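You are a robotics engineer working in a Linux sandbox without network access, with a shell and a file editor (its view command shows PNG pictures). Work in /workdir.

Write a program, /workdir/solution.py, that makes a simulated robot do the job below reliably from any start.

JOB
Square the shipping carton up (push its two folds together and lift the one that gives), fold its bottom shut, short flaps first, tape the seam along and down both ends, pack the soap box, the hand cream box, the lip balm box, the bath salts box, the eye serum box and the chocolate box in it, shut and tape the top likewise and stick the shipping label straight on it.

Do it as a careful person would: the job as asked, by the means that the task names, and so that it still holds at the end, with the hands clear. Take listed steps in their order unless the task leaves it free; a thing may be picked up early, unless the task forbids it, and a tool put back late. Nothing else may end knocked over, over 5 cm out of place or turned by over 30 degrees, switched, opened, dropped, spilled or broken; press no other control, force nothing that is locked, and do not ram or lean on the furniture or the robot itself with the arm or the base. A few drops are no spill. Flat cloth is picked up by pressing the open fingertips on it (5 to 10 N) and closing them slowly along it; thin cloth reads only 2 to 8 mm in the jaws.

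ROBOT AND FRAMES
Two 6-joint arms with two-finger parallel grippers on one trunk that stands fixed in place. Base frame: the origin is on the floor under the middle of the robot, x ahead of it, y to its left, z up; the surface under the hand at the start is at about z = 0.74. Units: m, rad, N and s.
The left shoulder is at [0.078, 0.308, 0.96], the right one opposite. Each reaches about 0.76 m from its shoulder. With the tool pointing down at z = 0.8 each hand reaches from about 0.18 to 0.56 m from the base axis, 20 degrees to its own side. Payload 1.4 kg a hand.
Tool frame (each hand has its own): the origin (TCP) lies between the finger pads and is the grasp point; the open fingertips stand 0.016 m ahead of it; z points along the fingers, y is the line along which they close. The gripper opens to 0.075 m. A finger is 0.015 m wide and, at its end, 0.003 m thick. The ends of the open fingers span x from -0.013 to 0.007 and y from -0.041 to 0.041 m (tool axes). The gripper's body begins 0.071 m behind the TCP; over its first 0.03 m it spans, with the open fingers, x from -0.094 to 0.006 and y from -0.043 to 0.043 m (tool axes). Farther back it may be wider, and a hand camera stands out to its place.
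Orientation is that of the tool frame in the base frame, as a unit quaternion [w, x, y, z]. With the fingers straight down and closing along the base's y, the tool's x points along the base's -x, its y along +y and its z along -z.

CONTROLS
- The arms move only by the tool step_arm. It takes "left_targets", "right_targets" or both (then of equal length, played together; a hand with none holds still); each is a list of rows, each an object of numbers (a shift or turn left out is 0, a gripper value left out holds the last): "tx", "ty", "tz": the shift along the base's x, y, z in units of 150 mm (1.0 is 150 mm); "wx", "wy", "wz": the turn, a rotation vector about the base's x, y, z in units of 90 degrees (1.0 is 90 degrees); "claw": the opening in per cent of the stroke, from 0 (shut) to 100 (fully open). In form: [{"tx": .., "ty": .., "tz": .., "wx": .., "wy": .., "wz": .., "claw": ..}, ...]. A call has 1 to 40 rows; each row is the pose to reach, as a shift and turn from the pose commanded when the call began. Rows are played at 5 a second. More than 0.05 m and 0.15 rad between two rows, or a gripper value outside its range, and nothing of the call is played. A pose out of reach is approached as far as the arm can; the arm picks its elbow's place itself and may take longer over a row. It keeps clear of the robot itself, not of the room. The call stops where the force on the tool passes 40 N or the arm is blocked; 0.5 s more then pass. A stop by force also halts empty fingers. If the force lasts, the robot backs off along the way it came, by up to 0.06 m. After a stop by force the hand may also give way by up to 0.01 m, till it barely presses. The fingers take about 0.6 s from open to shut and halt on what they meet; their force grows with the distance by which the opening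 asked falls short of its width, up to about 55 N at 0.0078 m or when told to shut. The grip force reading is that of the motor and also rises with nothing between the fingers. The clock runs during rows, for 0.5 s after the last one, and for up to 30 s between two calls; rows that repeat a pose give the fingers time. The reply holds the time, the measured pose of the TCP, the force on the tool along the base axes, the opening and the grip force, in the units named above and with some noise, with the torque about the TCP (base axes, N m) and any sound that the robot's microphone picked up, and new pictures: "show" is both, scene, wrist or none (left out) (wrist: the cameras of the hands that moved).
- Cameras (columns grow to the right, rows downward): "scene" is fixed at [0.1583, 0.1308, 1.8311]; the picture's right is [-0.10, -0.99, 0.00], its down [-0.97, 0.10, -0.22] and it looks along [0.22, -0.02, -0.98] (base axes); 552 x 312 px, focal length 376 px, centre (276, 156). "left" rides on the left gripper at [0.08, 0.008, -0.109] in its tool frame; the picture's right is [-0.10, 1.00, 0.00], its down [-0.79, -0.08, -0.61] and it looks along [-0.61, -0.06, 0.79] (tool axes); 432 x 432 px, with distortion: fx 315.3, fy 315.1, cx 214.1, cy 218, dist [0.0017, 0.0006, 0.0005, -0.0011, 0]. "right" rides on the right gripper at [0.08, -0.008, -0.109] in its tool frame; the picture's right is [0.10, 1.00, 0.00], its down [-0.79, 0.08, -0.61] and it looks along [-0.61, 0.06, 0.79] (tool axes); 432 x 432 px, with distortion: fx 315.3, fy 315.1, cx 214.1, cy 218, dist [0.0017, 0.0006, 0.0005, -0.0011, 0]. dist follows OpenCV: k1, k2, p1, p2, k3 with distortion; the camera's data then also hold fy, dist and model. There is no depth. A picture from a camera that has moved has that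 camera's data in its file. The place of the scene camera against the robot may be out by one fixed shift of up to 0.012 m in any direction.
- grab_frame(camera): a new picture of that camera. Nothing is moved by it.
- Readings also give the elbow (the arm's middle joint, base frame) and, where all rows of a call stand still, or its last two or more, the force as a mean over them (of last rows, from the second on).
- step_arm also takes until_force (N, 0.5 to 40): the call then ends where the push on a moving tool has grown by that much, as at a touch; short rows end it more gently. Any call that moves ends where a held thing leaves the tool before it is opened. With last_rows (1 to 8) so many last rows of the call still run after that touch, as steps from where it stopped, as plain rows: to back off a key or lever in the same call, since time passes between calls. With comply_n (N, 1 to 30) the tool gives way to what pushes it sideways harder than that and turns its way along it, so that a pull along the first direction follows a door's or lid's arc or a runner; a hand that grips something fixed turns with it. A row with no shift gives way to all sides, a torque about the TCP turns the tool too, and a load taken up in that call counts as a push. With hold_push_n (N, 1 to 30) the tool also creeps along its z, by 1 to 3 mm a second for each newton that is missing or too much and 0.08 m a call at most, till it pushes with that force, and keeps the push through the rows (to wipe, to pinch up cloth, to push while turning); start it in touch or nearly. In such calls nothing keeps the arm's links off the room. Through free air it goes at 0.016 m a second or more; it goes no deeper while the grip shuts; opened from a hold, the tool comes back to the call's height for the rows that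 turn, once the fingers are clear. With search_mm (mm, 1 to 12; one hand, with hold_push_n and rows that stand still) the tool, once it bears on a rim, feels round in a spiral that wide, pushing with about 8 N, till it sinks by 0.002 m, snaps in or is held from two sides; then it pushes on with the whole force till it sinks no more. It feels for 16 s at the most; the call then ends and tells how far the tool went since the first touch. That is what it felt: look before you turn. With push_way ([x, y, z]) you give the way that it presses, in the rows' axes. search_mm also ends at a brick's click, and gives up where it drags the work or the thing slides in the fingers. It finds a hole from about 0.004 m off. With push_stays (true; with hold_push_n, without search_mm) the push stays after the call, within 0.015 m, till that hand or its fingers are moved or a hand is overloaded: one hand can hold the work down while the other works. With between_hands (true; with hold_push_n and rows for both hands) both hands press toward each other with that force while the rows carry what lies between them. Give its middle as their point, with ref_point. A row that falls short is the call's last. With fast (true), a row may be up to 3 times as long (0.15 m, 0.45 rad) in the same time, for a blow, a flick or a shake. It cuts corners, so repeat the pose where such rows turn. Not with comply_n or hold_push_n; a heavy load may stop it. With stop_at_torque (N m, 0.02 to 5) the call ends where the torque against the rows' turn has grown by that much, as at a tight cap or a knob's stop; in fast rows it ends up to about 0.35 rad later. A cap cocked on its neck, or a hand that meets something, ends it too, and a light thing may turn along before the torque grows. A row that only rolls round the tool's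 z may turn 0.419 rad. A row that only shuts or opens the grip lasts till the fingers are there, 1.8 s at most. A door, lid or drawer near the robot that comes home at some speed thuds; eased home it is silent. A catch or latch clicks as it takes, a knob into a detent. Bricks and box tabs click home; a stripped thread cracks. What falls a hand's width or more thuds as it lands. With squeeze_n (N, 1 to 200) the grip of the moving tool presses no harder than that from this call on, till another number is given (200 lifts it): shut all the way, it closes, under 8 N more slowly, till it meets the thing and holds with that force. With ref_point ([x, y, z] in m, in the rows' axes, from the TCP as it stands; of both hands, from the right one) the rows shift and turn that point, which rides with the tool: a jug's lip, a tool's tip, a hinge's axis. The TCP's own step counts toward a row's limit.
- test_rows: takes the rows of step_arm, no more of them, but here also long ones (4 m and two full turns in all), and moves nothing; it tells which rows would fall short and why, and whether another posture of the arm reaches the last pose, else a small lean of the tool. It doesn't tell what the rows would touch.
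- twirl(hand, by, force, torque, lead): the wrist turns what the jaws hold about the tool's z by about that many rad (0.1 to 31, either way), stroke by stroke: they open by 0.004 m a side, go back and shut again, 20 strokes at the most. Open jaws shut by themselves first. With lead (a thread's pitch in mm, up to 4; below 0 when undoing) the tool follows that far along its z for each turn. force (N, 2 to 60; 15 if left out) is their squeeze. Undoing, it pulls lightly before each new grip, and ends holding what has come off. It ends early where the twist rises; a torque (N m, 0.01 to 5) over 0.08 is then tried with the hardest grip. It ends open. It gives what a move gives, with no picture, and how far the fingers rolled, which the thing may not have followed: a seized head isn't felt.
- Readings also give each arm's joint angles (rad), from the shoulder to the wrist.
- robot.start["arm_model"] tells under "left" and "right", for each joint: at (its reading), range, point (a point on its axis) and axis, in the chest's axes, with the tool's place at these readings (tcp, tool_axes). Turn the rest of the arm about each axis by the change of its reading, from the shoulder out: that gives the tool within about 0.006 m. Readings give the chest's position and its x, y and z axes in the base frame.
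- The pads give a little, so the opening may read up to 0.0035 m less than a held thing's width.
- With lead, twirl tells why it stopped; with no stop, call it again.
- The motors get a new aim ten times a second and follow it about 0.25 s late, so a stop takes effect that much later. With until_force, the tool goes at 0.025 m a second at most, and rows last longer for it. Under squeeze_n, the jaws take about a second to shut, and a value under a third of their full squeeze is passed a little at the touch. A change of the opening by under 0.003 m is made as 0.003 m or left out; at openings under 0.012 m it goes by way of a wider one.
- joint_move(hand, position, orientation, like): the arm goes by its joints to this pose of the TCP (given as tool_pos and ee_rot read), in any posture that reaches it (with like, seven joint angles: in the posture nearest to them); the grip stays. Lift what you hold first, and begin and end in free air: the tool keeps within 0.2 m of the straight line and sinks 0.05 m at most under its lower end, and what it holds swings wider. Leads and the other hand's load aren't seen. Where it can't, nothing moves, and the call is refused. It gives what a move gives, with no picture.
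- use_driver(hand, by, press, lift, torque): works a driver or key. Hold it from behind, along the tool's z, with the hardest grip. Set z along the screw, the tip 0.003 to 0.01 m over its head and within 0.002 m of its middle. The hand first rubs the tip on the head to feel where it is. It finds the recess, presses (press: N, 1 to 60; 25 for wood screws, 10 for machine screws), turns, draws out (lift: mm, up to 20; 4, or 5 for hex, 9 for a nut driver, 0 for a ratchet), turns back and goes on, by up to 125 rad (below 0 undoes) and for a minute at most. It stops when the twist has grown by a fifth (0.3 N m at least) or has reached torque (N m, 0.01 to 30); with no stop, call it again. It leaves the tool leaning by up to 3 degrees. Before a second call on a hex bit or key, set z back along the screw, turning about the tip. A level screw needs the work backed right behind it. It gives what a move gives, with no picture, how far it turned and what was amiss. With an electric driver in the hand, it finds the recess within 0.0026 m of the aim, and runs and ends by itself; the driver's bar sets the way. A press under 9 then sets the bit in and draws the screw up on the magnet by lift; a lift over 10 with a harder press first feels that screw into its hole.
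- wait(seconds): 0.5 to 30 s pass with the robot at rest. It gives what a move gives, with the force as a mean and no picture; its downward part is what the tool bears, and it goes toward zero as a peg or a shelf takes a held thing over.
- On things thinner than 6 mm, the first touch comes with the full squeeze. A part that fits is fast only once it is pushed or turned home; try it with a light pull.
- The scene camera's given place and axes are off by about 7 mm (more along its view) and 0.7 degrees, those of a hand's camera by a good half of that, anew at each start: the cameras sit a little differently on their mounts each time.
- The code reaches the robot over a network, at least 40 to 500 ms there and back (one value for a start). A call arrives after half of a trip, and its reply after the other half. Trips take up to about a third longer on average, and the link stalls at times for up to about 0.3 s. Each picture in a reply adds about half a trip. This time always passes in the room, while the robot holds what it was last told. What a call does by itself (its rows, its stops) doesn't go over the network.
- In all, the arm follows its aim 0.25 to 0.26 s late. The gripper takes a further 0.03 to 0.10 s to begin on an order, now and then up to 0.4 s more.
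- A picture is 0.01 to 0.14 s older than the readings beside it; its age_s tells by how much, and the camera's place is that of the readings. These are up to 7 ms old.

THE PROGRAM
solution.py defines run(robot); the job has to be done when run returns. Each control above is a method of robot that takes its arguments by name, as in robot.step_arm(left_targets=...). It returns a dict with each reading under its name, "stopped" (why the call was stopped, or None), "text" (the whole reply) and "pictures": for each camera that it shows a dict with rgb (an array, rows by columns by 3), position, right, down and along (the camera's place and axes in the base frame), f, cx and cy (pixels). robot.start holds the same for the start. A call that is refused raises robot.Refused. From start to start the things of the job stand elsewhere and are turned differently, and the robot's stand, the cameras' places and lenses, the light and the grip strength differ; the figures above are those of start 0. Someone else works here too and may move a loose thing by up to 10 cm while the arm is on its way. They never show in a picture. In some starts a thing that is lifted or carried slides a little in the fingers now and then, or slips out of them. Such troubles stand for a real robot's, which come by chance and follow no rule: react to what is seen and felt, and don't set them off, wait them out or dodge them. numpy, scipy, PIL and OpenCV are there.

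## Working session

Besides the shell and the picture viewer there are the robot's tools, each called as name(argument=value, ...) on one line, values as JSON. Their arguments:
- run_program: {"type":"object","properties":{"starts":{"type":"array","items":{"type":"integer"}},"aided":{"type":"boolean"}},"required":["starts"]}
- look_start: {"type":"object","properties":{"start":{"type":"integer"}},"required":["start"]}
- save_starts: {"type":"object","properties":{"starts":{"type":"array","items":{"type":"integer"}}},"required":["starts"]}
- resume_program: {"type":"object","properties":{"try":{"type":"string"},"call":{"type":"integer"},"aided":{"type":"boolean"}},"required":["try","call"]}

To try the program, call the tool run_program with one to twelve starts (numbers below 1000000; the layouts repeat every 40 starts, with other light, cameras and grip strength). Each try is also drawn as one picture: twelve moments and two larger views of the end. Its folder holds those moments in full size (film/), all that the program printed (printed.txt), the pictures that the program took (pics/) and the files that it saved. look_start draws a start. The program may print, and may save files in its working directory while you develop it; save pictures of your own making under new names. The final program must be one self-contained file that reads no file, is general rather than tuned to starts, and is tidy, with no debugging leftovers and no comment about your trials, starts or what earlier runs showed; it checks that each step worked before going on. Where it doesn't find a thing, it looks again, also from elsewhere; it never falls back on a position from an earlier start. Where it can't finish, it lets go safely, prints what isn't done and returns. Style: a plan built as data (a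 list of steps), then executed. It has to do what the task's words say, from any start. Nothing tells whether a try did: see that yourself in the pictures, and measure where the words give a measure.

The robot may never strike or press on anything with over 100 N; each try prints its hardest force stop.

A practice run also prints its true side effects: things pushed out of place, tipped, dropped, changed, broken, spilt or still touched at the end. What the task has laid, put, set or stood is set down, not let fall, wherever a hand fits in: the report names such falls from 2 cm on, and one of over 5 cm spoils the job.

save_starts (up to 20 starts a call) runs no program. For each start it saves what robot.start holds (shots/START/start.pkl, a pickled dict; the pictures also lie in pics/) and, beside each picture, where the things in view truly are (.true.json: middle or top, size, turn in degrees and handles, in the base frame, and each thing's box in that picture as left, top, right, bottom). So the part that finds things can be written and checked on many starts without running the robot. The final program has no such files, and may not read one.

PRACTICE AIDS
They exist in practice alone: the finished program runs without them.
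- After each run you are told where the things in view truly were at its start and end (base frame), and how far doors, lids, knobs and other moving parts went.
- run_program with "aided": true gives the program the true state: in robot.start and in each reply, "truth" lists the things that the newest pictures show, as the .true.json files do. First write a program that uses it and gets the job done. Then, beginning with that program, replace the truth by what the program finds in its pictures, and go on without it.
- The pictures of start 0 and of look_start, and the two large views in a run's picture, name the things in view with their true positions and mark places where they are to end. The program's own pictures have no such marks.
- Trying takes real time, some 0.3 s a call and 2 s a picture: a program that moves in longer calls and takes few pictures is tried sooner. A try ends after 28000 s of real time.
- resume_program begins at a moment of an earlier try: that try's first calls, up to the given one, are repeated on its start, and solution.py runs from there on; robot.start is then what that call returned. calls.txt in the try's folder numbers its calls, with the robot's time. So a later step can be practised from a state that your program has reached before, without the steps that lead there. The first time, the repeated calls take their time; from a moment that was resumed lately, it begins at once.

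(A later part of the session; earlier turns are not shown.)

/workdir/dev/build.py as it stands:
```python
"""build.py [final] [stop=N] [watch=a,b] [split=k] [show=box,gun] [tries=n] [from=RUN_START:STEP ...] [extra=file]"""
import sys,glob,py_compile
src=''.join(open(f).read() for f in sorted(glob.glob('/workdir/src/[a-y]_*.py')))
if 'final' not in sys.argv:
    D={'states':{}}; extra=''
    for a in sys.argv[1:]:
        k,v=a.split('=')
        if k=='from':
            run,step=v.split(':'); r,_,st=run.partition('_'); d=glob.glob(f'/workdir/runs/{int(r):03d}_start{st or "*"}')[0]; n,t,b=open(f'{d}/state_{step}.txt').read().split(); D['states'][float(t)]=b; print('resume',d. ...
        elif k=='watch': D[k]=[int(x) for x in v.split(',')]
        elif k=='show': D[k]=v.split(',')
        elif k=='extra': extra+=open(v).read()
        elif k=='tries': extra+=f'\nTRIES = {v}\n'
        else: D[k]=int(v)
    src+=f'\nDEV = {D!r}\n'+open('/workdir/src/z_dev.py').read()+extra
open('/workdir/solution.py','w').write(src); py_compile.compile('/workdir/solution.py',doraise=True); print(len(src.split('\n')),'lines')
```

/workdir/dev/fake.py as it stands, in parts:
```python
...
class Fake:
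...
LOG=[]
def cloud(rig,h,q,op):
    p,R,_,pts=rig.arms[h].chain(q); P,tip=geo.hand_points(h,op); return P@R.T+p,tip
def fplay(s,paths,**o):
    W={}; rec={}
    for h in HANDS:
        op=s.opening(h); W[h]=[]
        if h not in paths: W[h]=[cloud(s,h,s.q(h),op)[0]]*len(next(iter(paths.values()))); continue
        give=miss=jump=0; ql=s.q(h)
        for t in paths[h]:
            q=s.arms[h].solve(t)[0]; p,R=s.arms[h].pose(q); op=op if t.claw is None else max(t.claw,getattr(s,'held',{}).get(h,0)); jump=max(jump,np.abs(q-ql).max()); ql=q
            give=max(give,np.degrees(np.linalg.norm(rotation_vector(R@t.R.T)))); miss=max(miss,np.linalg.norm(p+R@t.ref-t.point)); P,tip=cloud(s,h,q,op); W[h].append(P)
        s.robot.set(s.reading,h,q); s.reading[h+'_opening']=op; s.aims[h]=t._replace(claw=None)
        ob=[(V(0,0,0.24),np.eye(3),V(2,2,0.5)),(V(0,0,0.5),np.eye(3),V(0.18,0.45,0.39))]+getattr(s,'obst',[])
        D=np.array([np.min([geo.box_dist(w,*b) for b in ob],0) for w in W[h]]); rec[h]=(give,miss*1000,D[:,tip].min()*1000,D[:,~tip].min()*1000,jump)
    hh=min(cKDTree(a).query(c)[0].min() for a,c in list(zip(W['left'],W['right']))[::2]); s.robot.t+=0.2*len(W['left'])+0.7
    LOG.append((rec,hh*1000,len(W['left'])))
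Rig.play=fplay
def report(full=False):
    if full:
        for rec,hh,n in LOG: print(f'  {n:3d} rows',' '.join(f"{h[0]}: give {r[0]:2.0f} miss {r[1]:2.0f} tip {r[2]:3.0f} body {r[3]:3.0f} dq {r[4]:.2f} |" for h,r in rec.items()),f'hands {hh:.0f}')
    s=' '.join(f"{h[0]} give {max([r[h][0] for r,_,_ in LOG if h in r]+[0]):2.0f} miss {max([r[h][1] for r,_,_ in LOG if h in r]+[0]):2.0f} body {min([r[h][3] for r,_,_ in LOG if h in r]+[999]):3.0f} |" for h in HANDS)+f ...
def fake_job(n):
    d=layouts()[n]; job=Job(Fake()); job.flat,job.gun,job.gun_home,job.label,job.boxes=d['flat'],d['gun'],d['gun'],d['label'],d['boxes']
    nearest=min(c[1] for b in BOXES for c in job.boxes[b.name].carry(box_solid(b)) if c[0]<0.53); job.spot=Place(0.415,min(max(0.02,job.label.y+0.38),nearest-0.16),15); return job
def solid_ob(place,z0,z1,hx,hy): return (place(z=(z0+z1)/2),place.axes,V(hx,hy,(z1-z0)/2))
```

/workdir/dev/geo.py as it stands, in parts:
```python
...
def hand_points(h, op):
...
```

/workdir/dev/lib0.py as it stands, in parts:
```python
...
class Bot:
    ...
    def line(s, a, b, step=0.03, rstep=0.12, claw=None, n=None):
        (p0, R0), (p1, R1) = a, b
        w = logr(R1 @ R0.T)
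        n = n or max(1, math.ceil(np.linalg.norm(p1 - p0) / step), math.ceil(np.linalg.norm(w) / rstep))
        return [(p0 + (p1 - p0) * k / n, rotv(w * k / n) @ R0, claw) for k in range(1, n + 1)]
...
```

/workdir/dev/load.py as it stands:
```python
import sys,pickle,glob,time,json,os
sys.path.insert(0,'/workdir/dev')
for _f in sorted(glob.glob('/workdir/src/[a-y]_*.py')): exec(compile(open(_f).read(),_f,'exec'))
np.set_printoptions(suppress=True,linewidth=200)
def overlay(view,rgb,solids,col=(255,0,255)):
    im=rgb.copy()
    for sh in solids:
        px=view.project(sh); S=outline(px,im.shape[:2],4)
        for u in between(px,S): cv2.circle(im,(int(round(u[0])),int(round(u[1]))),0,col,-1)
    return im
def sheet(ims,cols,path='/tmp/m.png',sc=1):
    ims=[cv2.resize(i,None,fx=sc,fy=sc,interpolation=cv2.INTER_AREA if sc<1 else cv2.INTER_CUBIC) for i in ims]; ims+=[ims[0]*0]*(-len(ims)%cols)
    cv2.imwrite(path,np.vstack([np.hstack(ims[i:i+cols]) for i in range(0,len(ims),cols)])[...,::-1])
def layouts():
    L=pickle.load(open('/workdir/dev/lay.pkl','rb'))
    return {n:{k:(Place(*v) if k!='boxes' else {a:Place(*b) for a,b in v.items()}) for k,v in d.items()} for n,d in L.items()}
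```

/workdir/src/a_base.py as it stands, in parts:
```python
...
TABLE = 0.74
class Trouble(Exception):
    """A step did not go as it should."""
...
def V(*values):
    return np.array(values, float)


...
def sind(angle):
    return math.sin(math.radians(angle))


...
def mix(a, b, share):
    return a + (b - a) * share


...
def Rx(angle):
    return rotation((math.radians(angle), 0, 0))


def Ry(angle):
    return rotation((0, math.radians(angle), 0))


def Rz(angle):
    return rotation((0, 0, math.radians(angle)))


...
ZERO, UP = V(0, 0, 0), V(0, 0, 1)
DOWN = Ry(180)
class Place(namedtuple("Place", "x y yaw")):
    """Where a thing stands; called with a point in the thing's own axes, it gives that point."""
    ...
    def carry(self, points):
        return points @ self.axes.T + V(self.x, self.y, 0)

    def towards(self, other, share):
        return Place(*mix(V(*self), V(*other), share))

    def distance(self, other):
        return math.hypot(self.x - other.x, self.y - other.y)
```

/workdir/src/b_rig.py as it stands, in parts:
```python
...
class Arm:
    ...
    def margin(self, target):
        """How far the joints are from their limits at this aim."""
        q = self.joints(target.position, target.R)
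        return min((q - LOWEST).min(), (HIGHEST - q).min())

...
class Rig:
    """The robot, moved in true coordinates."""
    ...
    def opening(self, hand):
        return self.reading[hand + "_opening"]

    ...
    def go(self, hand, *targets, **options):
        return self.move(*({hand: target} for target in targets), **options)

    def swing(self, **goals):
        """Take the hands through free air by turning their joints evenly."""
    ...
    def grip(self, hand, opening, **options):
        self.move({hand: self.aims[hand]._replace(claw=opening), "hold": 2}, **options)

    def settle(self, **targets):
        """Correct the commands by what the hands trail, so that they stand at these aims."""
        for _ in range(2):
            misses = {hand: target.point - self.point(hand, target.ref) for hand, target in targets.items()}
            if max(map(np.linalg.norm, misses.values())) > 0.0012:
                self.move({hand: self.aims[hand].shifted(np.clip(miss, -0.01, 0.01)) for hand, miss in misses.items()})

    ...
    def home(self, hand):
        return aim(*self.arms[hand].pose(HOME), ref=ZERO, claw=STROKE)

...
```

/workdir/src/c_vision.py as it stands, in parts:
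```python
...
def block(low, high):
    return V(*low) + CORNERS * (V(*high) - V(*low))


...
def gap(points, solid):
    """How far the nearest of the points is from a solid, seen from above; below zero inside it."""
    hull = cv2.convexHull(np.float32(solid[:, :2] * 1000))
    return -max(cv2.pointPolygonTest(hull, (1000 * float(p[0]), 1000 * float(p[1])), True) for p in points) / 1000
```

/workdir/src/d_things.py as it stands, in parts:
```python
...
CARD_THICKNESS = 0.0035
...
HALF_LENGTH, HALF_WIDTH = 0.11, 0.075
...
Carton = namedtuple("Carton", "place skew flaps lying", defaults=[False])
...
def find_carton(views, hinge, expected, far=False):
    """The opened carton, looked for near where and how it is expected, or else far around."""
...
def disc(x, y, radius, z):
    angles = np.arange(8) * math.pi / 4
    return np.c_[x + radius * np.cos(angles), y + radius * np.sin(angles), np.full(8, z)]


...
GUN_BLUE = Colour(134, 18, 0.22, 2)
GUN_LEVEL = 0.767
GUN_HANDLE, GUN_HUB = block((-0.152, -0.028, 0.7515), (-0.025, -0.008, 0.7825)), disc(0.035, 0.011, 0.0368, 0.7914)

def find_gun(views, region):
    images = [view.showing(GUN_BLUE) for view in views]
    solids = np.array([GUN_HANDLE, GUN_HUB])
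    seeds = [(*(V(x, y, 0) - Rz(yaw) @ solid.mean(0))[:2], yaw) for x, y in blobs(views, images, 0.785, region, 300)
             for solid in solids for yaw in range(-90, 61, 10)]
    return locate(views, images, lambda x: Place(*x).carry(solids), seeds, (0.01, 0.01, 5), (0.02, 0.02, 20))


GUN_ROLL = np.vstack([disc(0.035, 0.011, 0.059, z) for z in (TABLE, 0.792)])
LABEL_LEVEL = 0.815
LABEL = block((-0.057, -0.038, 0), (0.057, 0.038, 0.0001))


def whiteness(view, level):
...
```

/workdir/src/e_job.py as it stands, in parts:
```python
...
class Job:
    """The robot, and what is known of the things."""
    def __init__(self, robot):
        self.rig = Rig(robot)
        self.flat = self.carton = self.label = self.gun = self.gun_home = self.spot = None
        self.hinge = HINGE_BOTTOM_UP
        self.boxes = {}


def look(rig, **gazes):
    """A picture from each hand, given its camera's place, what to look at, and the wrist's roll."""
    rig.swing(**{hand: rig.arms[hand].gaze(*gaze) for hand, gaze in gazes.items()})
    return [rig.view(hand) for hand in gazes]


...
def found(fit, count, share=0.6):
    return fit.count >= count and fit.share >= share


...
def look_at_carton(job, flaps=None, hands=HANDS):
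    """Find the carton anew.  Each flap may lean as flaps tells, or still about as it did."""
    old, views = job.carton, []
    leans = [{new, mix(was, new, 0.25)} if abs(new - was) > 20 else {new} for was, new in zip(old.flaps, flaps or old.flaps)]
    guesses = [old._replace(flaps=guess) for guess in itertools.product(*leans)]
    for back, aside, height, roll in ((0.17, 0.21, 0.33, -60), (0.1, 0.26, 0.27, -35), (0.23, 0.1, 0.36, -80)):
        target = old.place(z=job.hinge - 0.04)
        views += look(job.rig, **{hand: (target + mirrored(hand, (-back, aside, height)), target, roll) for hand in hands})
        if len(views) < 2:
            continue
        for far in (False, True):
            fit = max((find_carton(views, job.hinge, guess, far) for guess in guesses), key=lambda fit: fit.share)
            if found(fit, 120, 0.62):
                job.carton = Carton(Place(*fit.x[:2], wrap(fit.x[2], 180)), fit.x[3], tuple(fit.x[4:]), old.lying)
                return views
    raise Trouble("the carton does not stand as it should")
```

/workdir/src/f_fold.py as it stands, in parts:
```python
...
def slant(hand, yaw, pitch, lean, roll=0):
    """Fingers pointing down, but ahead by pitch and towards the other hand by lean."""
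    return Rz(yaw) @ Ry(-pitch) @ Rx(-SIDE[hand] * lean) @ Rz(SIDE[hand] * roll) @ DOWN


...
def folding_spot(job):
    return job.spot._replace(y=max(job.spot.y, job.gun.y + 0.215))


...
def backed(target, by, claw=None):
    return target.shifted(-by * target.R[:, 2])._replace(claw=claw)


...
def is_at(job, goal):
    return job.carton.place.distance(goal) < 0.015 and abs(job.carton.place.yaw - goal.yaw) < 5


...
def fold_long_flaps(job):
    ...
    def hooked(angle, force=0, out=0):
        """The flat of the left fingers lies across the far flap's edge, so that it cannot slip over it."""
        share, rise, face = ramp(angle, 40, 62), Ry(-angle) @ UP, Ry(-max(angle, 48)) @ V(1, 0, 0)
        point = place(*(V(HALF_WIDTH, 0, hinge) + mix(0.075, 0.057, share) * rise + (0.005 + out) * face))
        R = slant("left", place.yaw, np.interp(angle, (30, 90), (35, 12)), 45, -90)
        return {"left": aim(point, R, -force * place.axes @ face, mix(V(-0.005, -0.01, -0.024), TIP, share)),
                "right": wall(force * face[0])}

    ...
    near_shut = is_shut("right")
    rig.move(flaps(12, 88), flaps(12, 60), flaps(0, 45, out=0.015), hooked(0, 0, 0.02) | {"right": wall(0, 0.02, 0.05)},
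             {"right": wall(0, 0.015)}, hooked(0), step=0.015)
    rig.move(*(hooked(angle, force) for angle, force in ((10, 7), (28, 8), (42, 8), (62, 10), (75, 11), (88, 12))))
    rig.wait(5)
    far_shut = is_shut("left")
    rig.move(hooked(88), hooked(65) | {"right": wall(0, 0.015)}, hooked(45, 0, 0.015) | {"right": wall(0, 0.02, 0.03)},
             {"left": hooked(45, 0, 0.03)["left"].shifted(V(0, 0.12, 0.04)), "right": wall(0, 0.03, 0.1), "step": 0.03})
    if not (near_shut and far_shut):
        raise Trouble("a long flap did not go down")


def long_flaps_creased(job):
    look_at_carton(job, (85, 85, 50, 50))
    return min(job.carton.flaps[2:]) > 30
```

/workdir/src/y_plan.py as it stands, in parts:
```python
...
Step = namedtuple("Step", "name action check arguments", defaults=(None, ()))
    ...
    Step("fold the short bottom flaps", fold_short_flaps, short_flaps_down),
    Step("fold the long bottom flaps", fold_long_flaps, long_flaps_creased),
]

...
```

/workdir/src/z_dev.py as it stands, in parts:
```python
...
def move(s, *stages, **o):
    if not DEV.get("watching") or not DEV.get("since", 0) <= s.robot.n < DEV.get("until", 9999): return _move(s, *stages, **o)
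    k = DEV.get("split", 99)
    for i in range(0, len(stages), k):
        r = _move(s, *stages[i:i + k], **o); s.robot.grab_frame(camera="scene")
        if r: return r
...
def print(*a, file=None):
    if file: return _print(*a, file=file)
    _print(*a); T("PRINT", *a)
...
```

```bash
cd /workdir; python3 - <<'E'
p='src/f_fold.py'; s=open(p).read()
s=s.replace("point = place(*(V(HALF_WIDTH, 0, hinge) + mix(","point = place(*(V(HALF_WIDTH, -0.01, hinge) + mix(")
i=s.index("def long_flaps_creased")
s=s[:i]
s=s.replace('''    if not (near_shut and far_shut):
''','''    look_at_carton(job, (85, 85, 50, 50))
    if not (near_shut and far_shut):
''')
open(p,'w').write(s)
p='src/e_job.py'; s=open(p).read()
s=s.replace('''    leans = [{new, mix(was, new, 0.25)} if abs(new - was) > 20 else {new} for was, new in zip(old.flaps, flaps or old.flaps)]
''','''    leans = [[new, mix(was, new, 0.25)][:1 + (abs(new - was) > 20)] for was, new in zip(old.flaps, flaps or old.flaps)]
''')
s=s.replace('''            fit = max((find_carton(views, job.hinge, guess, far) for guess in guesses), key=lambda fit: fit.share)
''','''            fits = [find_carton(views, job.hinge, guess, far) for guess in guesses]
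            fit = max(fits, key=lambda fit: fit.share + 0.08 * (fit is fits[0]))
''')
s=s.replace("self.gun_home = self.spot = None","self.gun_home = self.spot = self.grasp = None")
open(p,'w').write(s)
p='src/d_things.py'; s=open(p).read()
s=s.replace("GUN_LEVEL = 0.767","GUN_LEVEL = 0.766")
s=s.replace('''GUN_ROLL = np.vstack([disc(0.035, 0.011, 0.059, z) for z in (TABLE, 0.792)])
''','')
s=s.replace('''

def find_gun(views, region):''','''GUN_ROLL = np.vstack([disc(0.035, 0.011, 0.06, z) for z in (TABLE, 0.792)])
GUN_NOSE = block((0.05, -0.062, TABLE), (0.155, -0.012, 0.792))
ROLLER, BUTT, GUN_MIDDLE = V(0.142, -0.049, 0), V(-0.153, -0.018, 0), V(0.01, 0, 0)
ROLLER_RADIUS, GUN_WEIGHT = 0.012, 4.3


def find_gun(views, region):''')
s=s.replace("for yaw in range(-90, 61, 10)]","for yaw in range(-110, 61, 10)]")
s=s.replace('''LABEL = block((-0.057, -0.038, 0), (0.057, 0.038, 0.0001))
''','''LABEL = block((-0.057, -0.038, 0), (0.057, 0.038, 0.0001))
FEEDER = block((-0.06, -0.055, TABLE), (0.085, 0.055, LABEL_LEVEL))
''')
open(p,'w').write(s)
open('src/g_tape.py','w').write('''# ---------------------------------------------------------------- the tape gun

class Grasp(namedtuple("Grasp", "axes at")):
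    """The tool's axes and TCP in the gun's own axes."""

    def aim(self, point, axes, ref=ZERO, force=ZERO, weight=GUN_WEIGHT):
        """The gun has these axes, and its point ref stands at this point and pushes with this force."""
        target = aim(point, axes @ self.axes, force, self.axes.T @ (ref - self.at))
        return target._replace(wrench=target.wrench + weight * np.r_[UP, np.cross(axes @ (GUN_MIDDLE - self.at), UP)])

    def lying(self, place, up=0, weight=0):
        return self.aim(place(*self.at[:2], GUN_LEVEL + up), place.axes, self.at, weight=weight)


# The gun can be picked up where it lies only in the first grasp, and can tape only in the second.
FORWARD = Grasp(Ry(-10) @ DOWN, V(-0.072, -0.018, 0))
REVERSED = Grasp(Ry(-10) @ Rz(180) @ DOWN, V(-0.06, -0.018, 0))


def gun_axes(yaw, pitch):
    """The gun stands on edge and points along the seam, up by pitch."""
    return Rz(yaw) @ Rx(pitch) @ np.array([(0, 1, 0), (0, 0, -1), (-1, 0, 0)]).T


def gun_ready(job):
    return REVERSED.aim(V(0.46, job.carton.place.y - 0.27, job.hinge + 0.04), gun_axes(10, -85), ROLLER)


def holds_gun(rig):
    return 0.016 < rig.opening("right") < 0.028


def parking_place(job):
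    """Where the gun can lie so that both grasps reach it, clear of the label and the carton."""
    arm, walls = job.rig.arms["right"], block((-0.08, -0.115, 0), (0.08, 0.115, 0))
    others = [job.label.carry(FEEDER), job.carton.place.carry(walls), job.spot.carry(walls)]
    rim = np.vstack([GUN_ROLL[:8], GUN_NOSE[::2], GUN_HANDLE[::2], [(-0.06, -0.065, 0), (-0.06, 0.03, 0)]])

    def merit(place):
        points = place.carry(rim)
        merits = [(points[:, 0].min() - 0.25) / 0.06, (0.6 - points[:, 0].max()) / 0.06,
                  arm.margin(REVERSED.lying(place)) / 0.2, arm.margin(FORWARD.lying(place)) / 0.3]
        if min(merits) > 0:
            merits += [gap(points, other) / room for other, room in zip(others, (0.025, 0.03, 0.06))]
        return min(min(merits), 1) - place.distance(job.gun)

    return max((Place(x, y, yaw) for x in np.arange(0.34, 0.53, 0.02) for y in job.gun.y + np.arange(-0.2, 0.13, 0.02)
                for yaw in range(-80, -9, 10)), key=merit)


def look_at_gun(job):
    views, old = [], job.gun
    for back, aside, height in ((0.15, 0, 0.3), (0.2, -0.08, 0.36), (0.1, 0.05, 0.4)):
        target = old(-0.035, 0, GUN_LEVEL)
        views += look(job.rig, right=(target + V(-back, aside, height), target))
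        fit = find_gun(views, (old.x - 0.25, old.x + 0.25, old.y - 0.25, min(old.y + 0.25, 0.1)))
        if found(fit, 50):
            job.gun = Place(*fit.x)
            return
    raise Trouble("the tape gun is not to be seen")


def pick_gun(job, grasp):
    rig = job.rig
    look_at_gun(job)
    target = grasp.lying(job.gun)
    rig.swing(right=backed(target, 0.13, 0.06))
    rig.move({"right": backed(target, 0.04), "step": 0.025}, {"right": target})
    rig.settle(right=target)
    rig.grip("right", 0)
    if not holds_gun(rig):
        rig.grip("right", 0.06)
        raise Trouble("the gun's handle is not between the fingers")
    job.grasp = grasp
    rig.go("right", *(grasp.lying(job.gun, up, GUN_WEIGHT) for up in (0.005, 0.04)))


def lay_gun(job, place):
    rig, grasp = job.rig, job.grasp
    rig.move({"right": grasp.lying(place, 0.03, GUN_WEIGHT), "step": 0.025},
             {"right": grasp.lying(place, 0.002, GUN_WEIGHT)}, {"right": grasp.lying(place)}, step=0.006)
    rig.grip("right", 0.06)
    job.gun, job.grasp = place, None
    rig.go("right", backed(grasp.lying(place), 0.13), step=0.025)


def move_gun(job, place):
    """Carry the lying gun over to this place."""
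    pick_gun(job, FORWARD)
    job.rig.go("right", *(FORWARD.lying(at, 0.1, GUN_WEIGHT) for at in (job.gun, place)), step=0.02)
    lay_gun(job, place)


def turn_gun(job):
    job.rig.swing(left=job.rig.home("left"))
    move_gun(job, parking_place(job))


def take_gun(job):
    pick_gun(job, REVERSED)
    job.rig.go("right", REVERSED.lying(job.gun, 0.26, GUN_WEIGHT), step=0.025)
    job.rig.swing(right=gun_ready(job))


def park_gun(job):
    job.rig.swing(right=gun_ready(job), left=job.rig.home("left"))
    job.rig.swing(right=REVERSED.lying(job.gun, 0.26, GUN_WEIGHT))
    lay_gun(job, job.gun)


def tape_end(job):
    """Lay a strip up the right end and along the seam, while the left fingers hold flaps and carton down."""
    rig, place, top = job.rig, job.carton.place, job.hinge + CARD_THICKNESS
    wall = -HALF_LENGTH - CARD_THICKNESS - ROLLER_RADIUS

    def roller(y, z, pitch, along=0, down=0, **extra):
        force = place.axes @ V(0, along, -down)
        return {"right": REVERSED.aim(place(0, y, top + z), gun_axes(place.yaw, pitch), ROLLER, force), **extra}

    def fingers(y, z, force=0, **extra):
        R = slant("left", place.yaw, 0, 35, -90)
        return {"left": aim(place(0, y, top + z), R, place.axes @ V(0, -force / 6, -force), claw=0.042), **extra}

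    def heard(sound, *stages):
        rig.heard = ""
        rig.move(*stages)
        return sound in rig.heard

    rig.swing(**fingers(0.08, 0.075), **roller(wall - 0.05, 0.0, -55))
    rig.move(fingers(0.05, 0.05), fingers(0.05, 0.002, 12), fingers(0.05, 0.002, 24, step=0.02),
             roller(wall - 0.025, -0.058, -40, step=0.02))
    for force in (7, 8.5, 10):
        if heard("rip", roller(wall - 0.003, -0.056, -40), roller(wall, -0.055, -40, force),
                 roller(wall, -0.008, -40, force, step=0.008)):
            break
        rig.move(roller(wall - 0.015, -0.008, -40), roller(wall - 0.015, -0.058, -40))
    else:
        raise Trouble("no tape came off the roll")
    rig.move(roller(wall, 0, -44, 1), roller(wall, 0.022, -75), roller(-0.122, 0.029, -104), roller(-0.107, 0.024, -104),
             roller(-0.102, 0.012, -104), roller(-0.097, 0.012, -104, 1, 8), roller(-0.045, 0.012, -102, 2, 8))
    rig.move(fingers(0.06, 0.002), fingers(0.12, 0.01, step=0.03), fingers(0.29, 0.06, step=0.03))
    rig.move(roller(0.085, 0.012, -102, 2, 8), roller(0.1, 0.015, -95), roller(0.137, 0.014, -80), step=0.015)
    cut = any(heard("snap", roller(0.139, z, pitch)) for z, pitch in ((-0.008, -75), (-0.018, -70), (-0.028, -65)))
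    rig.move(roller(0.148, 0.06, -85), roller(-0.1, 0.08, -90), step=0.03)
    rig.swing(right=gun_ready(job))
    if not cut:
        raise Trouble("the tape was not cut")


def squeeze_and_slide(job, legs):
    """Slide the carton between the left fingertip and the gun's butt.

    Each leg gives the carton's middle and the line of the squeeze before and after, and half the width on that line.
    """
    def pose(place, half, force=0, up=0, **extra):
        way, middle = place.axes[:, 1], place(z=job.hinge - 0.025 + up)
        R = slant("left", place.yaw * (0.6 if place.yaw > 0 else 0.3), 18, 48)
        axes = Ry(-10 - 0.2 * place.yaw) @ Rz(0.25 * place.yaw - 90) @ Ry(-20)
        butt = middle - (half + 0.006 * abs(sind(place.yaw))) * way
        return {"left": aim(middle + (half + 0.003) * way, R, -force * way, claw=0),
                "right": REVERSED.aim(butt, axes, BUTT, force * way), **extra}

    job.rig.swing(**pose(legs[0][0], 0.17, up=0.07))
    for number, (first, last, half) in enumerate(legs):
        around = first._replace(yaw=10 if half < 0.1 else -10) if number else first
        job.rig.move(pose(around, 0.168), pose(first, half + 0.02), pose(first, half, step=0.012), pose(first, half, 6),
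                     *(pose(first.towards(last, k / 6), half, 6, step=0.018) for k in range(1, 7)),
                     pose(last, half), pose(last, half + 0.02), step=0.035)
    job.rig.move(pose(last, 0.17, up=0.07), step=0.03)
    job.rig.swing(right=gun_ready(job), left=job.rig.home("left"))


def shove_to_spot(job):
    if not is_at(job, job.spot):
        squeeze_and_slide(job, [(job.carton.place, job.spot, HALF_LENGTH + CARD_THICKNESS)])
        job.carton = job.carton._replace(place=job.spot)
        look_at_carton(job, hands=["left"])


def turn_carton(job):
    """Half a turn in three squeezes."""
    spot, length, width = job.spot, HALF_LENGTH + CARD_THICKNESS, HALF_WIDTH + CARD_THICKNESS
    first, last = spot._replace(yaw=-45), spot._replace(yaw=45)
    squeeze_and_slide(job, [(job.carton.place, last, length), (first, last, width), (first, spot, length)])
    job.carton = job.carton._replace(place=spot, flaps=(90,) * 4)
    look_at_carton(job, hands=["left"])


''')
p='src/y_plan.py'; s=open(p).read()
s=s.replace('''fold_long_flaps, long_flaps_creased),
''','''fold_long_flaps),
    Step("turn the tape gun round", turn_gun),
    Step("take the tape gun", take_gun),
    Step("set the carton right", shove_to_spot),
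    Step("tape the bottom from one end", tape_end),
    Step("turn the carton round", turn_carton),
    Step("set the carton right", shove_to_spot),
    Step("tape the bottom from the other end", tape_end),
    Step("lay the tape gun down", park_gun),
''')
open(p,'w').write(s)
p='dev/fake.py'; s=open(p).read()
s=s.replace("P,tip=geo.hand_points(h,op); return P@R.T+p,tip","""P,tip=geo.hand_points(h,op); g=getattr(getattr(rig,'job',None),'grasp',None)
    if g is not None and h=='right':
        G=np.vstack([GUN_ROLL,GUN_NOSE,GUN_HANDLE])-GUN_LEVEL*UP; P=np.vstack([P,(G-g.at)@g.axes]); tip=np.r_[tip,np.ones(len(G),bool)]
    return P@R.T+p,tip""")
s=s.replace("d=layouts()[n]; job=Job(Fake());","d=layouts()[n]; job=Job(Fake()); job.rig.job=job;")
s=s.replace("    LOG.append((rec","    s.heard='rip snap'; LOG.append((rec")
open(p,'w').write(s)
E
cat > /tmp/a.py <<'E'
exec(open('/workdir/dev/fake.py').read())
look_at_carton=lambda *a,**k:None; look_at_gun=lambda *a:None; holds_gun=lambda r:True
import time
for n in range(40):
    job=fake_job(n); job.carton=Carton(folding_spot(job),0,(85,85,50,50)); t=time.time(); P=parking_place(job); a=job.rig.arms['right']
    walls=block((-0.08, -0.115, 0), (0.08, 0.115, 0)); pts=P.carry(np.vstack([GUN_ROLL,GUN_NOSE,GUN_HANDLE]))
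    print(n,'gun',np.round(job.gun,2),'lab',np.round(job.label,2),'spot',round(job.spot.y,2),round(job.carton.place.y,2),'P',np.round(P,2),'m',np.round([a.margin(FORWARD.lying(job.gun)),a.margin(FORWARD.lying(P)),a.margin(REVERSED.lying(P)),a.margin(REVERSED.lying(P,0.26))],2),'gap',np.round([gap(pts,o)*100 for o in (job.label.carry(FEEDER), job.carton.place.carry(walls), job.spot.carry(walls))]),'x',pts[:,0].min().round(2),pts[:,0].max().round(2))
print(time.time()-t)
E
python3 /tmp/a.py | sed 's/  */ /g'
```

```text
0 gun [ 0.44 -0.21 -0.3 ] lab [ 0.45 -0.37 6. ] spot 0.02 0.02 P [ 0.36 -0.21 -80. ] m [ 0.92 0.18 0.92 -0.06] gap [1. 3. 3.] x 0.31 0.44
1 gun [ 0.41 -0.25 12. ] lab [ 0.31 -0.42 -7. ] spot 0.02 0.02 P [ 0.46 -0.35 -70. ] m [0.76 0.84 0.32 0.05] gap [ 3. 11. 11.] x 0.38 0.54
2 gun [ 0.47 -0.31 10.21] lab [ 0.42 -0.46 -6. ] spot 0.02 0.02 P [ 0.42 -0.23 -50. ] m [1.04 0.86 0.32 0.08] gap [2. 5. 5.] x 0.3 0.51
3 gun [ 0.52 -0.27 13.32] lab [ 0.41 -0.47 -6. ] spot 0.02 0.02 P [ 0.42 -0.23 -50. ] m [1.01 0.86 0.32 0.08] gap [3. 5. 5.] x 0.3 0.51
4 gun [ 0.39 -0.18 -7. ] lab [ 0.36 -0.36 2. ] spot 0.02 0.04 P [ 0.44 -0.2 -40. ] m [0.75 0.98 0.18 0.1 ] gap [3. 5. 5.] x 0.31 0.55
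5 gun [ 0.51 -0.21 11. ] lab [ 0.47 -0.38 0. ] spot 0.02 0.02 P [ 0.36 -0.23 -80. ] m [ 1.02 0.22 0.95 -0.04] gap [2. 3. 3.] x 0.31 0.44
6 gun [ 0.54 -0.21 6. ] lab [ 0.53 -0.37 1. ] spot 0.02 0.02 P [ 0.38 -0.25 -70. ] m [0.96 0.5 0.71 0.01] gap [2. 5. 5.] x 0.3 0.46
7 gun [ 0.51 -0.31 -2.11] lab [ 0.47 -0.48 0. ] spot 0.02 0.02 P [ 0.42 -0.23 -50. ] m [1.04 0.85 0.33 0.08] gap [4. 5. 5.] x 0.3 0.51
8 gun [ 0.48 -0.11 0. ] lab [ 0.41 -0.32 1. ] spot 0.06 0.11 P [ 0.44 -0.17 -40. ] m [0.99 0.91 0.25 0.07] gap [1. 7. 5.] x 0.31 0.55
9 gun [ 0.48 -0.22 6. ] lab [ 0.53 -0.42 3. ] spot 0.02 0.02 P [ 0.38 -0.32 -80. ] m [1.09 0.52 0.68 0.02] gap [2. 6. 6.] x 0.33 0.46
10 gun [ 0.15 -0.35 -60. ] lab [ 0.01 -0.53 -49. ] spot -0.2 -0.13 P [ 0.36 -0.47 -80. ] m [-0.13 0.77 0.14 0.12] gap [20. 7. 4.] x 0.31 0.44
11 gun [ 0.49 -0.32 12. ] lab [ 0.45 -0.49 0. ] spot 0.02 0.02 P [ 0.42 -0.24 -50. ] m [1.07 0.9 0.28 0.09] gap [4. 6. 6.] x 0.3 0.51
12 gun [ 0.54 -0.12 -13.15] lab [ 0.56 -0.32 14. ] spot 0.06 0.1 P [ 0.4 -0.32 -80. ] m [0.82 0.54 0.65 0.02] gap [ 3. 13. 10.] x 0.35 0.48
13 gun [ 0.51 -0.25 5.36] lab [ 0.47 -0.41 0. ] spot 0.02 0.02 P [ 0.36 -0.25 -80. ] m [ 1.03 0.28 0.91 -0.03] gap [3. 4. 4.] x 0.31 0.44
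14 gun [ 0.48 -0.17 17. ] lab [ 0.35 -0.36 0. ] spot 0.03 0.05 P [ 0.42 -0.21 -50. ] m [1.07 0.79 0.39 0.06] gap [1. 5. 5.] x 0.3 0.51
15 gun [ 0.44 -0.37 -0.35] lab [ 0.38 -0.52 6. ] spot -0.01 -0.01 P [ 0.46 -0.33 -60. ] m [0.91 0.96 0.19 0.09] gap [2. 6. 6.] x 0.36 0.54
16 gun [ 0.38 -0.22 11. ] lab [ 0.38 -0.41 -3. ] spot 0.02 0.02 P [ 0.44 -0.2 -40. ] m [0.66 1. 0.16 0.11] gap [5. 5. 5.] x 0.31 0.55
17 gun [ 0.48 -0.35 -7.86] lab [ 0.49 -0.52 -1. ] spot -0.01 -0.01 P [ 0.38 -0.35 -80. ] m [1.09 0.65 0.57 0.05] gap [3. 7. 7.] x 0.33 0.46
18 gun [ 0.47 -0.21 5. ] lab [ 0.41 -0.37 -3. ] spot 0.02 0.02 P [ 0.44 -0.21 -40. ] m [1.06 1. 0.14 0.11] gap [2. 5. 5.] x 0.31 0.55
19 gun [ 0.41 -0.25 6.9 ] lab [ 0.37 -0.41 0. ] spot 0.02 0.02 P [ 0.44 -0.21 -40. ] m [0.74 1. 0.15 0.11] gap [6. 5. 5.] x 0.31 0.55
20 gun [ 0.42 -0.28 6.38] lab [ 0.31 -0.48 -1. ] spot 0.02 0.02 P [ 0.42 -0.3 -60. ] m [0.79 0.88 0.31 0.09] gap [5. 7. 7.] x 0.32 0.5
21 gun [ 0.53 -0.28 4.96] lab [ 0.47 -0.46 0. ] spot 0.02 0.02 P [ 0.42 -0.22 -50. ] m [0.98 0.84 0.34 0.08] gap [2. 5. 5.] x 0.3 0.51
22 gun [ 0.46 -0.18 2.41] lab [ 0.43 -0.36 -11. ] spot 0.02 0.03 P [ 0.46 -0.2 -40. ] m [1.05 1.01 0.12 0.1 ] gap [2. 3. 3.] x 0.33 0.57
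23 gun [ 0.53 -0.35 5.41] lab [ 0.47 -0.51 0. ] spot 0.02 0.02 P [ 0.44 -0.27 -50. ] m [0.98 0.96 0.18 0.11] gap [3. 5. 5.] x 0.32 0.53
24 gun [ 0.39 -0.2 -4. ] lab [ 0.35 -0.37 0. ] spot 0.02 0.02 P [ 0.44 -0.2 -40. ] m [0.71 1. 0.16 0.11] gap [4. 5. 5.] x 0.31 0.55
25 gun [ 0.39 -0.25 4.44] lab [ 0.37 -0.41 0. ] spot 0.02 0.02 P [ 0.44 -0.25 -50. ] m [0.65 0.94 0.23 0.1 ] gap [2. 4. 4.] x 0.32 0.53
26 gun [ 0.4 -0.17 -2. ] lab [ 0.32 -0.32 1. ] spot 0.06 0.06 P [ 0.46 -0.25 -60. ] m [0.77 0.75 0.41 0.02] gap [3. 5. 5.] x 0.36 0.54
27 gun [ 0.48 -0.29 3.67] lab [ 0.38 -0.47 4. ] spot 0.02 0.02 P [ 0.44 -0.27 -50. ] m [1.05 0.96 0.18 0.11] gap [3. 6. 6.] x 0.32 0.53
28 gun [ 0.38 -0.14 5. ] lab [ 0.34 -0.31 0. ] spot 0.07 0.08 P [ 0.44 -0.16 -40. ] m [0.79 0.88 0.28 0.06] gap [2. 5. 5.] x 0.31 0.55
29 gun [ 0.52 -0.19 -1.56] lab [ 0.44 -0.37 3. ] spot 0.02 0.02 P [ 0.46 -0.21 -40. ] m [0.99 1.02 0.1 0.1 ] gap [2. 3. 3.] x 0.33 0.57
30 gun [ 0.43 -0.26 12. ] lab [ 0.39 -0.43 0. ] spot 0.02 0.02 P [ 0.44 -0.26 -50. ] m [0.83 0.97 0.2 0.1 ] gap [2. 5. 5.] x 0.32 0.53
31 gun [ 0.55 -0.26 7.59] lab [ 0.43 -0.46 -12. ] spot 0.02 0.02 P [ 0.42 -0.22 -50. ] m [0.92 0.82 0.36 0.07] gap [4. 5. 5.] x 0.3 0.51
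32 gun [ 0.54 -0.12 13. ] lab [ 0.46 -0.32 0. ] spot 0.06 0.1 P [ 0.46 -0.14 -30. ] m [0.86 0.97 0.07 0.07] gap [2. 6. 4.] x 0.31 0.59
33 gun [ 0.47 -0.24 -10.83] lab [ 0.34 -0.42 -1. ] spot 0.02 0.02 P [ 0.42 -0.24 -50. ] m [1.01 0.89 0.29 0.09] gap [5. 5. 5.] x 0.3 0.51
34 gun [ 0.39 -0.35 13.25] lab [ 0.39 -0.52 14. ] spot 0.0 0.0 P [ 0.42 -0.27 -50. ] m [0.71 0.87 0.2 0.11] gap [3. 6. 6.] x 0.3 0.51
35 gun [ 0.34 -0.18 5. ] lab [ 0.35 -0.36 -11. ] spot 0.02 0.03 P [ 0.44 -0.2 -40. ] m [0.52 1. 0.16 0.11] gap [4. 5. 5.] x 0.31 0.55
36 gun [ 0.45 -0.16 -1.44] lab [ 0.25 -0.31 -6. ] spot 0.07 0.07 P [ 0.44 -0.22 -50. ] m [1.04 0.86 0.31 0.07] gap [7. 6. 6.] x 0.32 0.53
37 gun [ 0.39 -0.36 12. ] lab [ 0.3 -0.41 2. ] spot 0.02 0.02 P [ 0.44 -0.32 -60. ] m [0.73 0.93 0.24 0.1 ] gap [3. 8. 8.] x 0.34 0.52
38 gun [ 0.5 -0.18 0. ] lab [ 0.44 -0.32 -6. ] spot 0.06 0.06 P [ 0.46 -0.16 -40. ] m [1.02 0.9 0.25 0.04] gap [1. 3. 3.] x 0.33 0.57
39 gun [ 0.48 -0.32 -7.61] lab [ 0.42 -0.46 0. ] spot 0.02 0.02 P [ 0.42 -0.22 -50. ] m [1.07 0.82 0.36 0.07] gap [3. 5. 5.] x 0.3 0.51
0.45368170738220215
```

```bash
cd /workdir; cat > /tmp/a.py <<'E'
exec(open('/workdir/dev/fake.py').read())
look_at_carton=lambda *a,**k:None; look_at_gun=lambda *a:None; holds_gun=lambda r:True
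Rig.settle=lambda s,**k:None
job=fake_job(8); job.carton=Carton(Place(0.406,0.122,23),0,(85,85,50,50))
def obst(): job.rig.obst=[solid_ob(job.carton.place,0.74,job.hinge,0.078,0.113),solid_ob(Place(*job.label(0.012)[:2],job.label.yaw),0.74,0.815,0.07,0.05)]
for f in (turn_gun,take_gun,shove_to_spot,tape_end,turn_carton,park_gun):
    obst(); f(job); print(f.__name__); print(report(f in (take_gun,tape_end,turn_carton)))
for hinge in (0.912,0.84):
  for x,y,yaw in ((0.415,0.02,15),(0.415,0.02,22),(0.40,0.02,15),(0.43,0.02,10),(0.43,0.02,20),(0.415,0.1,15),(0.415,0.1,22),(0.415,-0.02,15)):
    job.hinge=hinge; job.carton=job.carton._replace(place=Place(x,y,yaw)); job.grasp=REVERSED; job.rig.swing(right=gun_ready(job)); obst(); report(); tape_end(job); print(hinge,x,y,yaw,report())
E
python3 /tmp/a.py | sed 's/  */ /g'
```

```text
turn_gun
l give 0 miss 0 body 182 | r give 0 miss 0 body 32 | hands 247
take_gun
 33 rows r: give 0 miss 0 tip 73 body 52 dq 0.09 | hands 233
 8 rows r: give 0 miss 0 tip 9 body 28 dq 0.09 | hands 244
 3 rows r: give 0 miss 0 tip 9 body 28 dq 0.00 | hands 300
 5 rows r: give 0 miss 0 tip 2 body 31 dq 0.04 | hands 284
 9 rows r: give 0 miss 0 tip 19 body 55 dq 0.11 | hands 232
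 22 rows r: give 0 miss 0 tip 70 body 158 dq 0.09 | hands 239
l give 0 miss 0 body 999 | r give 0 miss 0 body 28 | hands 232
shove_to_spot
l give 0 miss 0 body -18 | r give 5 miss 0 body 6 | hands 185
tape_end
 11 rows l: give 0 miss 0 tip 74 body 94 dq 0.08 | r: give 0 miss 0 tip 44 body 172 dq 0.05 | hands 245
 17 rows l: give 0 miss 0 tip 1 body 21 dq 0.04 | r: give 0 miss 0 tip 19 body 88 dq 0.16 | hands 187
 10 rows r: give 0 miss 0 tip -6 body 92 dq 0.04 | hands 152
 24 rows r: give 0 miss 0 tip -0 body 139 dq 0.14 | hands 50
 16 rows l: give 0 miss 0 tip 1 body 21 dq 0.12 | hands 41
 15 rows r: give 0 miss 0 tip -2 body 135 dq 0.08 | hands 128
 2 rows r: give 0 miss 0 tip -8 body 109 dq 0.10 | hands 145
 12 rows r: give 0 miss 0 tip -2 body 134 dq 0.24 | hands 113
 8 rows r: give 0 miss 0 tip 64 body 204 dq 0.08 | hands 374
l give 0 miss 0 body 21 | r give 0 miss 0 body 88 | hands 41
turn_carton
 19 rows l: give 0 miss 0 tip 74 body 97 dq 0.09 | r: give 0 miss 0 tip 45 body 82 dq 0.08 | hands 297
 17 rows l: give 0 miss 0 tip -13 body -3 dq 0.16 | r: give 0 miss 0 tip -14 body 3 dq 0.11 | hands 160
 28 rows l: give 0 miss 0 tip -29 body -18 dq 0.23 | r: give 9 miss 0 tip -37 body -3 dq 0.19 | hands 99
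 27 rows l: give 0 miss 0 tip -17 body -6 dq 0.27 | r: give 6 miss 0 tip -13 body 4 dq 0.21 | hands 156
 3 rows l: give 0 miss 0 tip 33 body 52 dq 0.14 | r: give 0 miss 0 tip 29 body 33 dq 0.06 | hands 250
 16 rows l: give 0 miss 0 tip 80 body 101 dq 0.05 | r: give 0 miss 0 tip 45 body 93 dq 0.09 | hands 265
l give 0 miss 0 body -18 | r give 9 miss 0 body -3 | hands 99
park_gun
l give 0 miss 0 body 182 | r give 0 miss 0 body 7 | hands 232
0.912 0.415 0.02 15 l give 0 miss 0 body 21 | r give 0 miss 0 body 82 | hands 41
0.912 0.415 0.02 22 l give 0 miss 0 body 21 | r give 0 miss 0 body 82 | hands 41
0.912 0.4 0.02 15 l give 0 miss 0 body 21 | r give 0 miss 0 body 82 | hands 41
0.912 0.43 0.02 10 l give 0 miss 0 body 21 | r give 0 miss 0 body 82 | hands 41
0.912 0.43 0.02 20 l give 0 miss 0 body 21 | r give 0 miss 0 body 82 | hands 41
0.912 0.415 0.1 15 l give 0 miss 0 body 21 | r give 0 miss 0 body 103 | hands 41
0.912 0.415 0.1 22 l give 0 miss 0 body 21 | r give 0 miss 0 body 99 | hands 41
0.912 0.415 -0.02 15 l give 0 miss 0 body 21 | r give 0 miss 0 body 82 | hands 41
0.84 0.415 0.02 15 l give 0 miss 0 body 21 | r give 0 miss 0 body 10 | hands 41
0.84 0.415 0.02 22 l give 0 miss 0 body 21 | r give 0 miss 0 body 10 | hands 41
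0.84 0.4 0.02 15 l give 0 miss 0 body 21 | r give 0 miss 0 body 10 | hands 41
0.84 0.43 0.02 10 l give 0 miss 0 body 21 | r give 0 miss 0 body 10 | hands 41
0.84 0.43 0.02 20 l give 0 miss 0 body 21 | r give 0 miss 0 body 10 | hands 41
0.84 0.415 0.1 15 l give 0 miss 0 body 21 | r give 0 miss 0 body 46 | hands 41
0.84 0.415 0.1 22 l give 0 miss 0 body 21 | r give 0 miss 0 body 45 | hands 41
0.84 0.415 -0.02 15 l give 0 miss 0 body 21 | r give 0 miss 0 body 10 | hands 41
```

```bash
cd /workdir; python3 - <<'E'
p='src/g_tape.py'; s=open(p).read()
s=s.replace('''    others = [job.label.carry(FEEDER), job.carton.place.carry(walls), job.spot.carry(walls)]
    rim = np.vstack([GUN_ROLL[:8], GUN_NOSE[::2], GUN_HANDLE[::2], [(-0.06, -0.065, 0), (-0.06, 0.03, 0)]])
''','''    rim = np.vstack([GUN_ROLL[:8], GUN_NOSE[::2], GUN_HANDLE[::2], [(-0.06, -0.06, 0), (-0.06, 0.024, 0)]])
    hand = np.vstack([rim, [(-0.165, 0.025, 0), (-0.21, 0, 0)]])
''')
s=s.replace('''            merits += [gap(points, other) / room for other, room in zip(others, (0.025, 0.03, 0.06))]
''','''            merits += [gap(points, job.label.carry(FEEDER)) / 0.025, gap(place.carry(hand), job.spot.carry(walls)) / 0.04,
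                       gap(place.carry(hand), job.carton.place.carry(walls)) / 0.025]
''')
s=s.replace("claw=0.042","claw=0.048")
s=s.replace('''    if not is_at(job, job.spot):
''','''    x, y, yaw = np.subtract(job.carton.place, job.spot)
    if not (-0.015 < x < 0.03 and -0.02 < y < 0.07 and -7 < yaw < 11):
''')
open(p,'w').write(s)
E
cat > /tmp/a.py <<'E'
exec(open('/workdir/dev/fake.py').read())
for n in range(40):
    job=fake_job(n); job.carton=Carton(folding_spot(job),0,(85,85,50,50)); t=time.time(); P=parking_place(job); a=job.rig.arms['right']
    walls=block((-0.08, -0.115, 0), (0.08, 0.115, 0)); pts=P.carry(np.vstack([GUN_ROLL,GUN_NOSE,GUN_HANDLE])); h=P.carry(np.array([(-0.165, 0.025, 0), (-0.21, 0, 0)]))
    m=[a.margin(FORWARD.lying(P)),a.margin(REVERSED.lying(P))]; g=[gap(pts,job.label.carry(FEEDER)),gap(np.vstack([pts,h]),job.spot.carry(walls))]
    if min(m)<0.12 or min(g)<0.02: print(n,'P',np.round(P,2),'m',np.round(m,2),'gap',np.round(g,3),'x',pts[:,0].min().round(2),pts[:,0].max().round(2))
E
python3 /tmp/a.py | sed 's/  */ /g'; python3 dev/build.py from=72:6 tries=1 show=gun
```

```text
0 P [ 0.34 -0.21 -80. ] m [0.14 0.94] gap [0.025 0.014] x 0.29 0.42
5 P [ 0.44 -0.17 -40. ] m [0.92 0.24] gap [0.008 0.019] x 0.31 0.55
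6 P [ 0.38 -0.41 -80. ] m [0.8 0.36] gap [0.019 0.095] x 0.33 0.46
10 P [ 0.36 -0.41 -70. ] m [0.66 0.17] gap [0.226 0.017] x 0.28 0.44
13 P [ 0.44 -0.19 -40. ] m [0.96 0.2 ] gap [0.018 0.024] x 0.31 0.55
15 P [ 0.42 -0.29 -50. ] m [0.85 0.15] gap [0.019 0.034] x 0.3 0.51
22 P [ 0.46 -0.22 -40. ] m [1.03 0.07] gap [0.008 0.014] x 0.33 0.57
25 P [ 0.42 -0.25 -50. ] m [0.89 0.26] gap [0.017 0.033] x 0.3 0.51
28 P [ 0.44 -0.16 -40. ] m [0.88 0.28] gap [0.018 0.03 ] x 0.31 0.55
29 P [ 0.46 -0.21 -40. ] m [1.02 0.1 ] gap [0.018 0.011] x 0.33 0.57
31 P [ 0.42 -0.24 -50. ] m [0.88 0.31] gap [0.017 0.029] x 0.3 0.51
32 P [ 0.46 -0.12 -30. ] m [0.94 0.12] gap [0.021 0.023] x 0.31 0.59
38 P [ 0.44 -0.14 -30. ] m [1. 0.12] gap [0.014 0.04 ] x 0.29 0.57
resume 072_start8 call 77
1452 lines
```

resume_program(try="072_start8", call=77, aided=true)

```text
start 8: the program ran to its end; ended at 326 s after 43 calls; force stops 0; side effects: order box is still touched; order gun is still touched; picture: runs/073_start8/film.png
truly, at the start (base frame, m): shipping carton middle [0.471, 0.225, 0.742], turned -83.0 degrees; soap box middle [0.407, 0.404, 0.754], turned -78.0 degrees; hand cream box middle [0.37, 0.532, 0.755], turned -74.0 degrees; lip balm box middle [0.522, 0.413, 0.752], turned -108.0 degrees; bath salts box middle [0.531, 0.547, 0.756], turned -106.0 degrees; eye serum box middle [0.625, 0.405, 0.756], turned -90.0 degrees; chocolate box middle [0.678, 0.488, 0.751], turned -66.0 degrees; shipping label middle [0.41, -0.317, 0.815], turned -89.0 degrees; shipping carton back bottom flap middle [0.404, 0.066, 0.751], turned to 0.0 degrees (shut 90.0, open 0.0); shipping carton left bottom flap middle [0.385, 0.25, 0.748], turned to 0.0 degrees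 (shut 90.0, open 0.0); shipping carton front bottom flap middle [0.386, 0.215, 0.742], turned to 0.0 degrees (shut 90.0, open 0.0); shipping carton back wall middle [0.49, 0.077, 0.751], turned to 178.0 degrees (shut 90.0, open 0.0); shipping carton left wall middle [0.467, 0.26, 0.748], turned to 2.0 degrees (shut 90.0, open 0.0); blue tape gun middle [0.485, -0.108, 0.769], turned 0.0 degrees; shipping carton left top flap middle [0.549, 0.27, 0.748], turned to 0.0 degrees (shut 90.0, open 0.0); shipping carton back top flap middle [0.575, 0.087, 0.751], turned to 0.0 degrees (shut 90.0, open 0.0)
truly, at the end (base frame, m): shipping carton middle [0.18, 0.151, 0.818], turned -90.0 degrees; soap box middle [0.407, 0.405, 0.754], turned -77.0 degrees; hand cream box middle [0.37, 0.532, 0.755], turned -74.0 degrees; lip balm box middle [0.522, 0.413, 0.752], turned -108.0 degrees; bath salts box middle [0.531, 0.547, 0.756], turned -106.0 degrees; eye serum box middle [0.625, 0.405, 0.756], turned -90.0 degrees; chocolate box middle [0.678, 0.488, 0.751], turned -66.0 degrees; shipping label middle [0.41, -0.317, 0.815], turned -89.0 degrees; blue tape gun middle [0.467, -0.205, 1.089], turned 87.0 degrees; shipping carton back bottom flap middle [0.264, 0.153, 0.911], turned to 90.0 degrees (shut 90.0, open 0.0); shipping carton right bottom flap middle [0.23, 0.079, 0.891], turned to 89.9 degrees (shut 90.0, open 0.0); shipping carton front bottom flap middle [0.194, 0.151, 0.878], turned to 90.2 degrees (shut 90.0, open 0.0); shipping carton left bottom flap middle [0.231, 0.226, 0.891], turned to 89.9 degrees (shut 90.0, open 0.0); shipping carton back wall middle [0.319, 0.153, 0.884], turned to 89.4 degrees (shut 90.0, open 0.0); shipping carton right wall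 middle [0.249, 0.04, 0.851], turned to 90.6 degrees (shut 90.0, open 0.0); shipping carton left wall middle [0.249, 0.264, 0.851], turned to 90.6 degrees (shut 90.0, open 0.0)
truly, parts that move: shipping carton back bottom flap turns from 90 (shut) to 0 (open) degrees: 0 at the start, -5.5 to 90.3 on the way, 90 at the end; shipping carton left bottom flap turns from 90 (shut) to 0 (open) degrees: 0 at the start, 0 to 90.1 on the way, 89.9 at the end; shipping carton front bottom flap turns from 90 (shut) to 0 (open) degrees: 0 at the start, -0.9 to 90.3 on the way, 90.2 at the end; shipping carton back wall turns from 90 (shut) to 0 (open) degrees: 178 at the start, 89.2 to 178 on the way, 89.4 at the end; shipping carton left wall turns from 90 (shut) to 0 (open) degrees: 2 at the start, 2 to 90.8 on the way, 90.6 at the end; shipping carton left top flap turns from 90 (shut) to 0 (open) degrees: 0 at the start, 0 to 0.3 on the way, 0.3 at the end; shipping carton back top flap turns from 90 (shut) to 0 (open) degrees: 0 at the start, 0 to 0.7 on the way, 0.7 at the end; shipping carton right bottom flap turns from 90 (shut) to 0 (open) degrees: 84.5 at the start, 84.5 to 90.1 on the way, 89.9 at the end
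turn the carton round: the carton does not stand as it should
FAILED 10 turn the carton round
```

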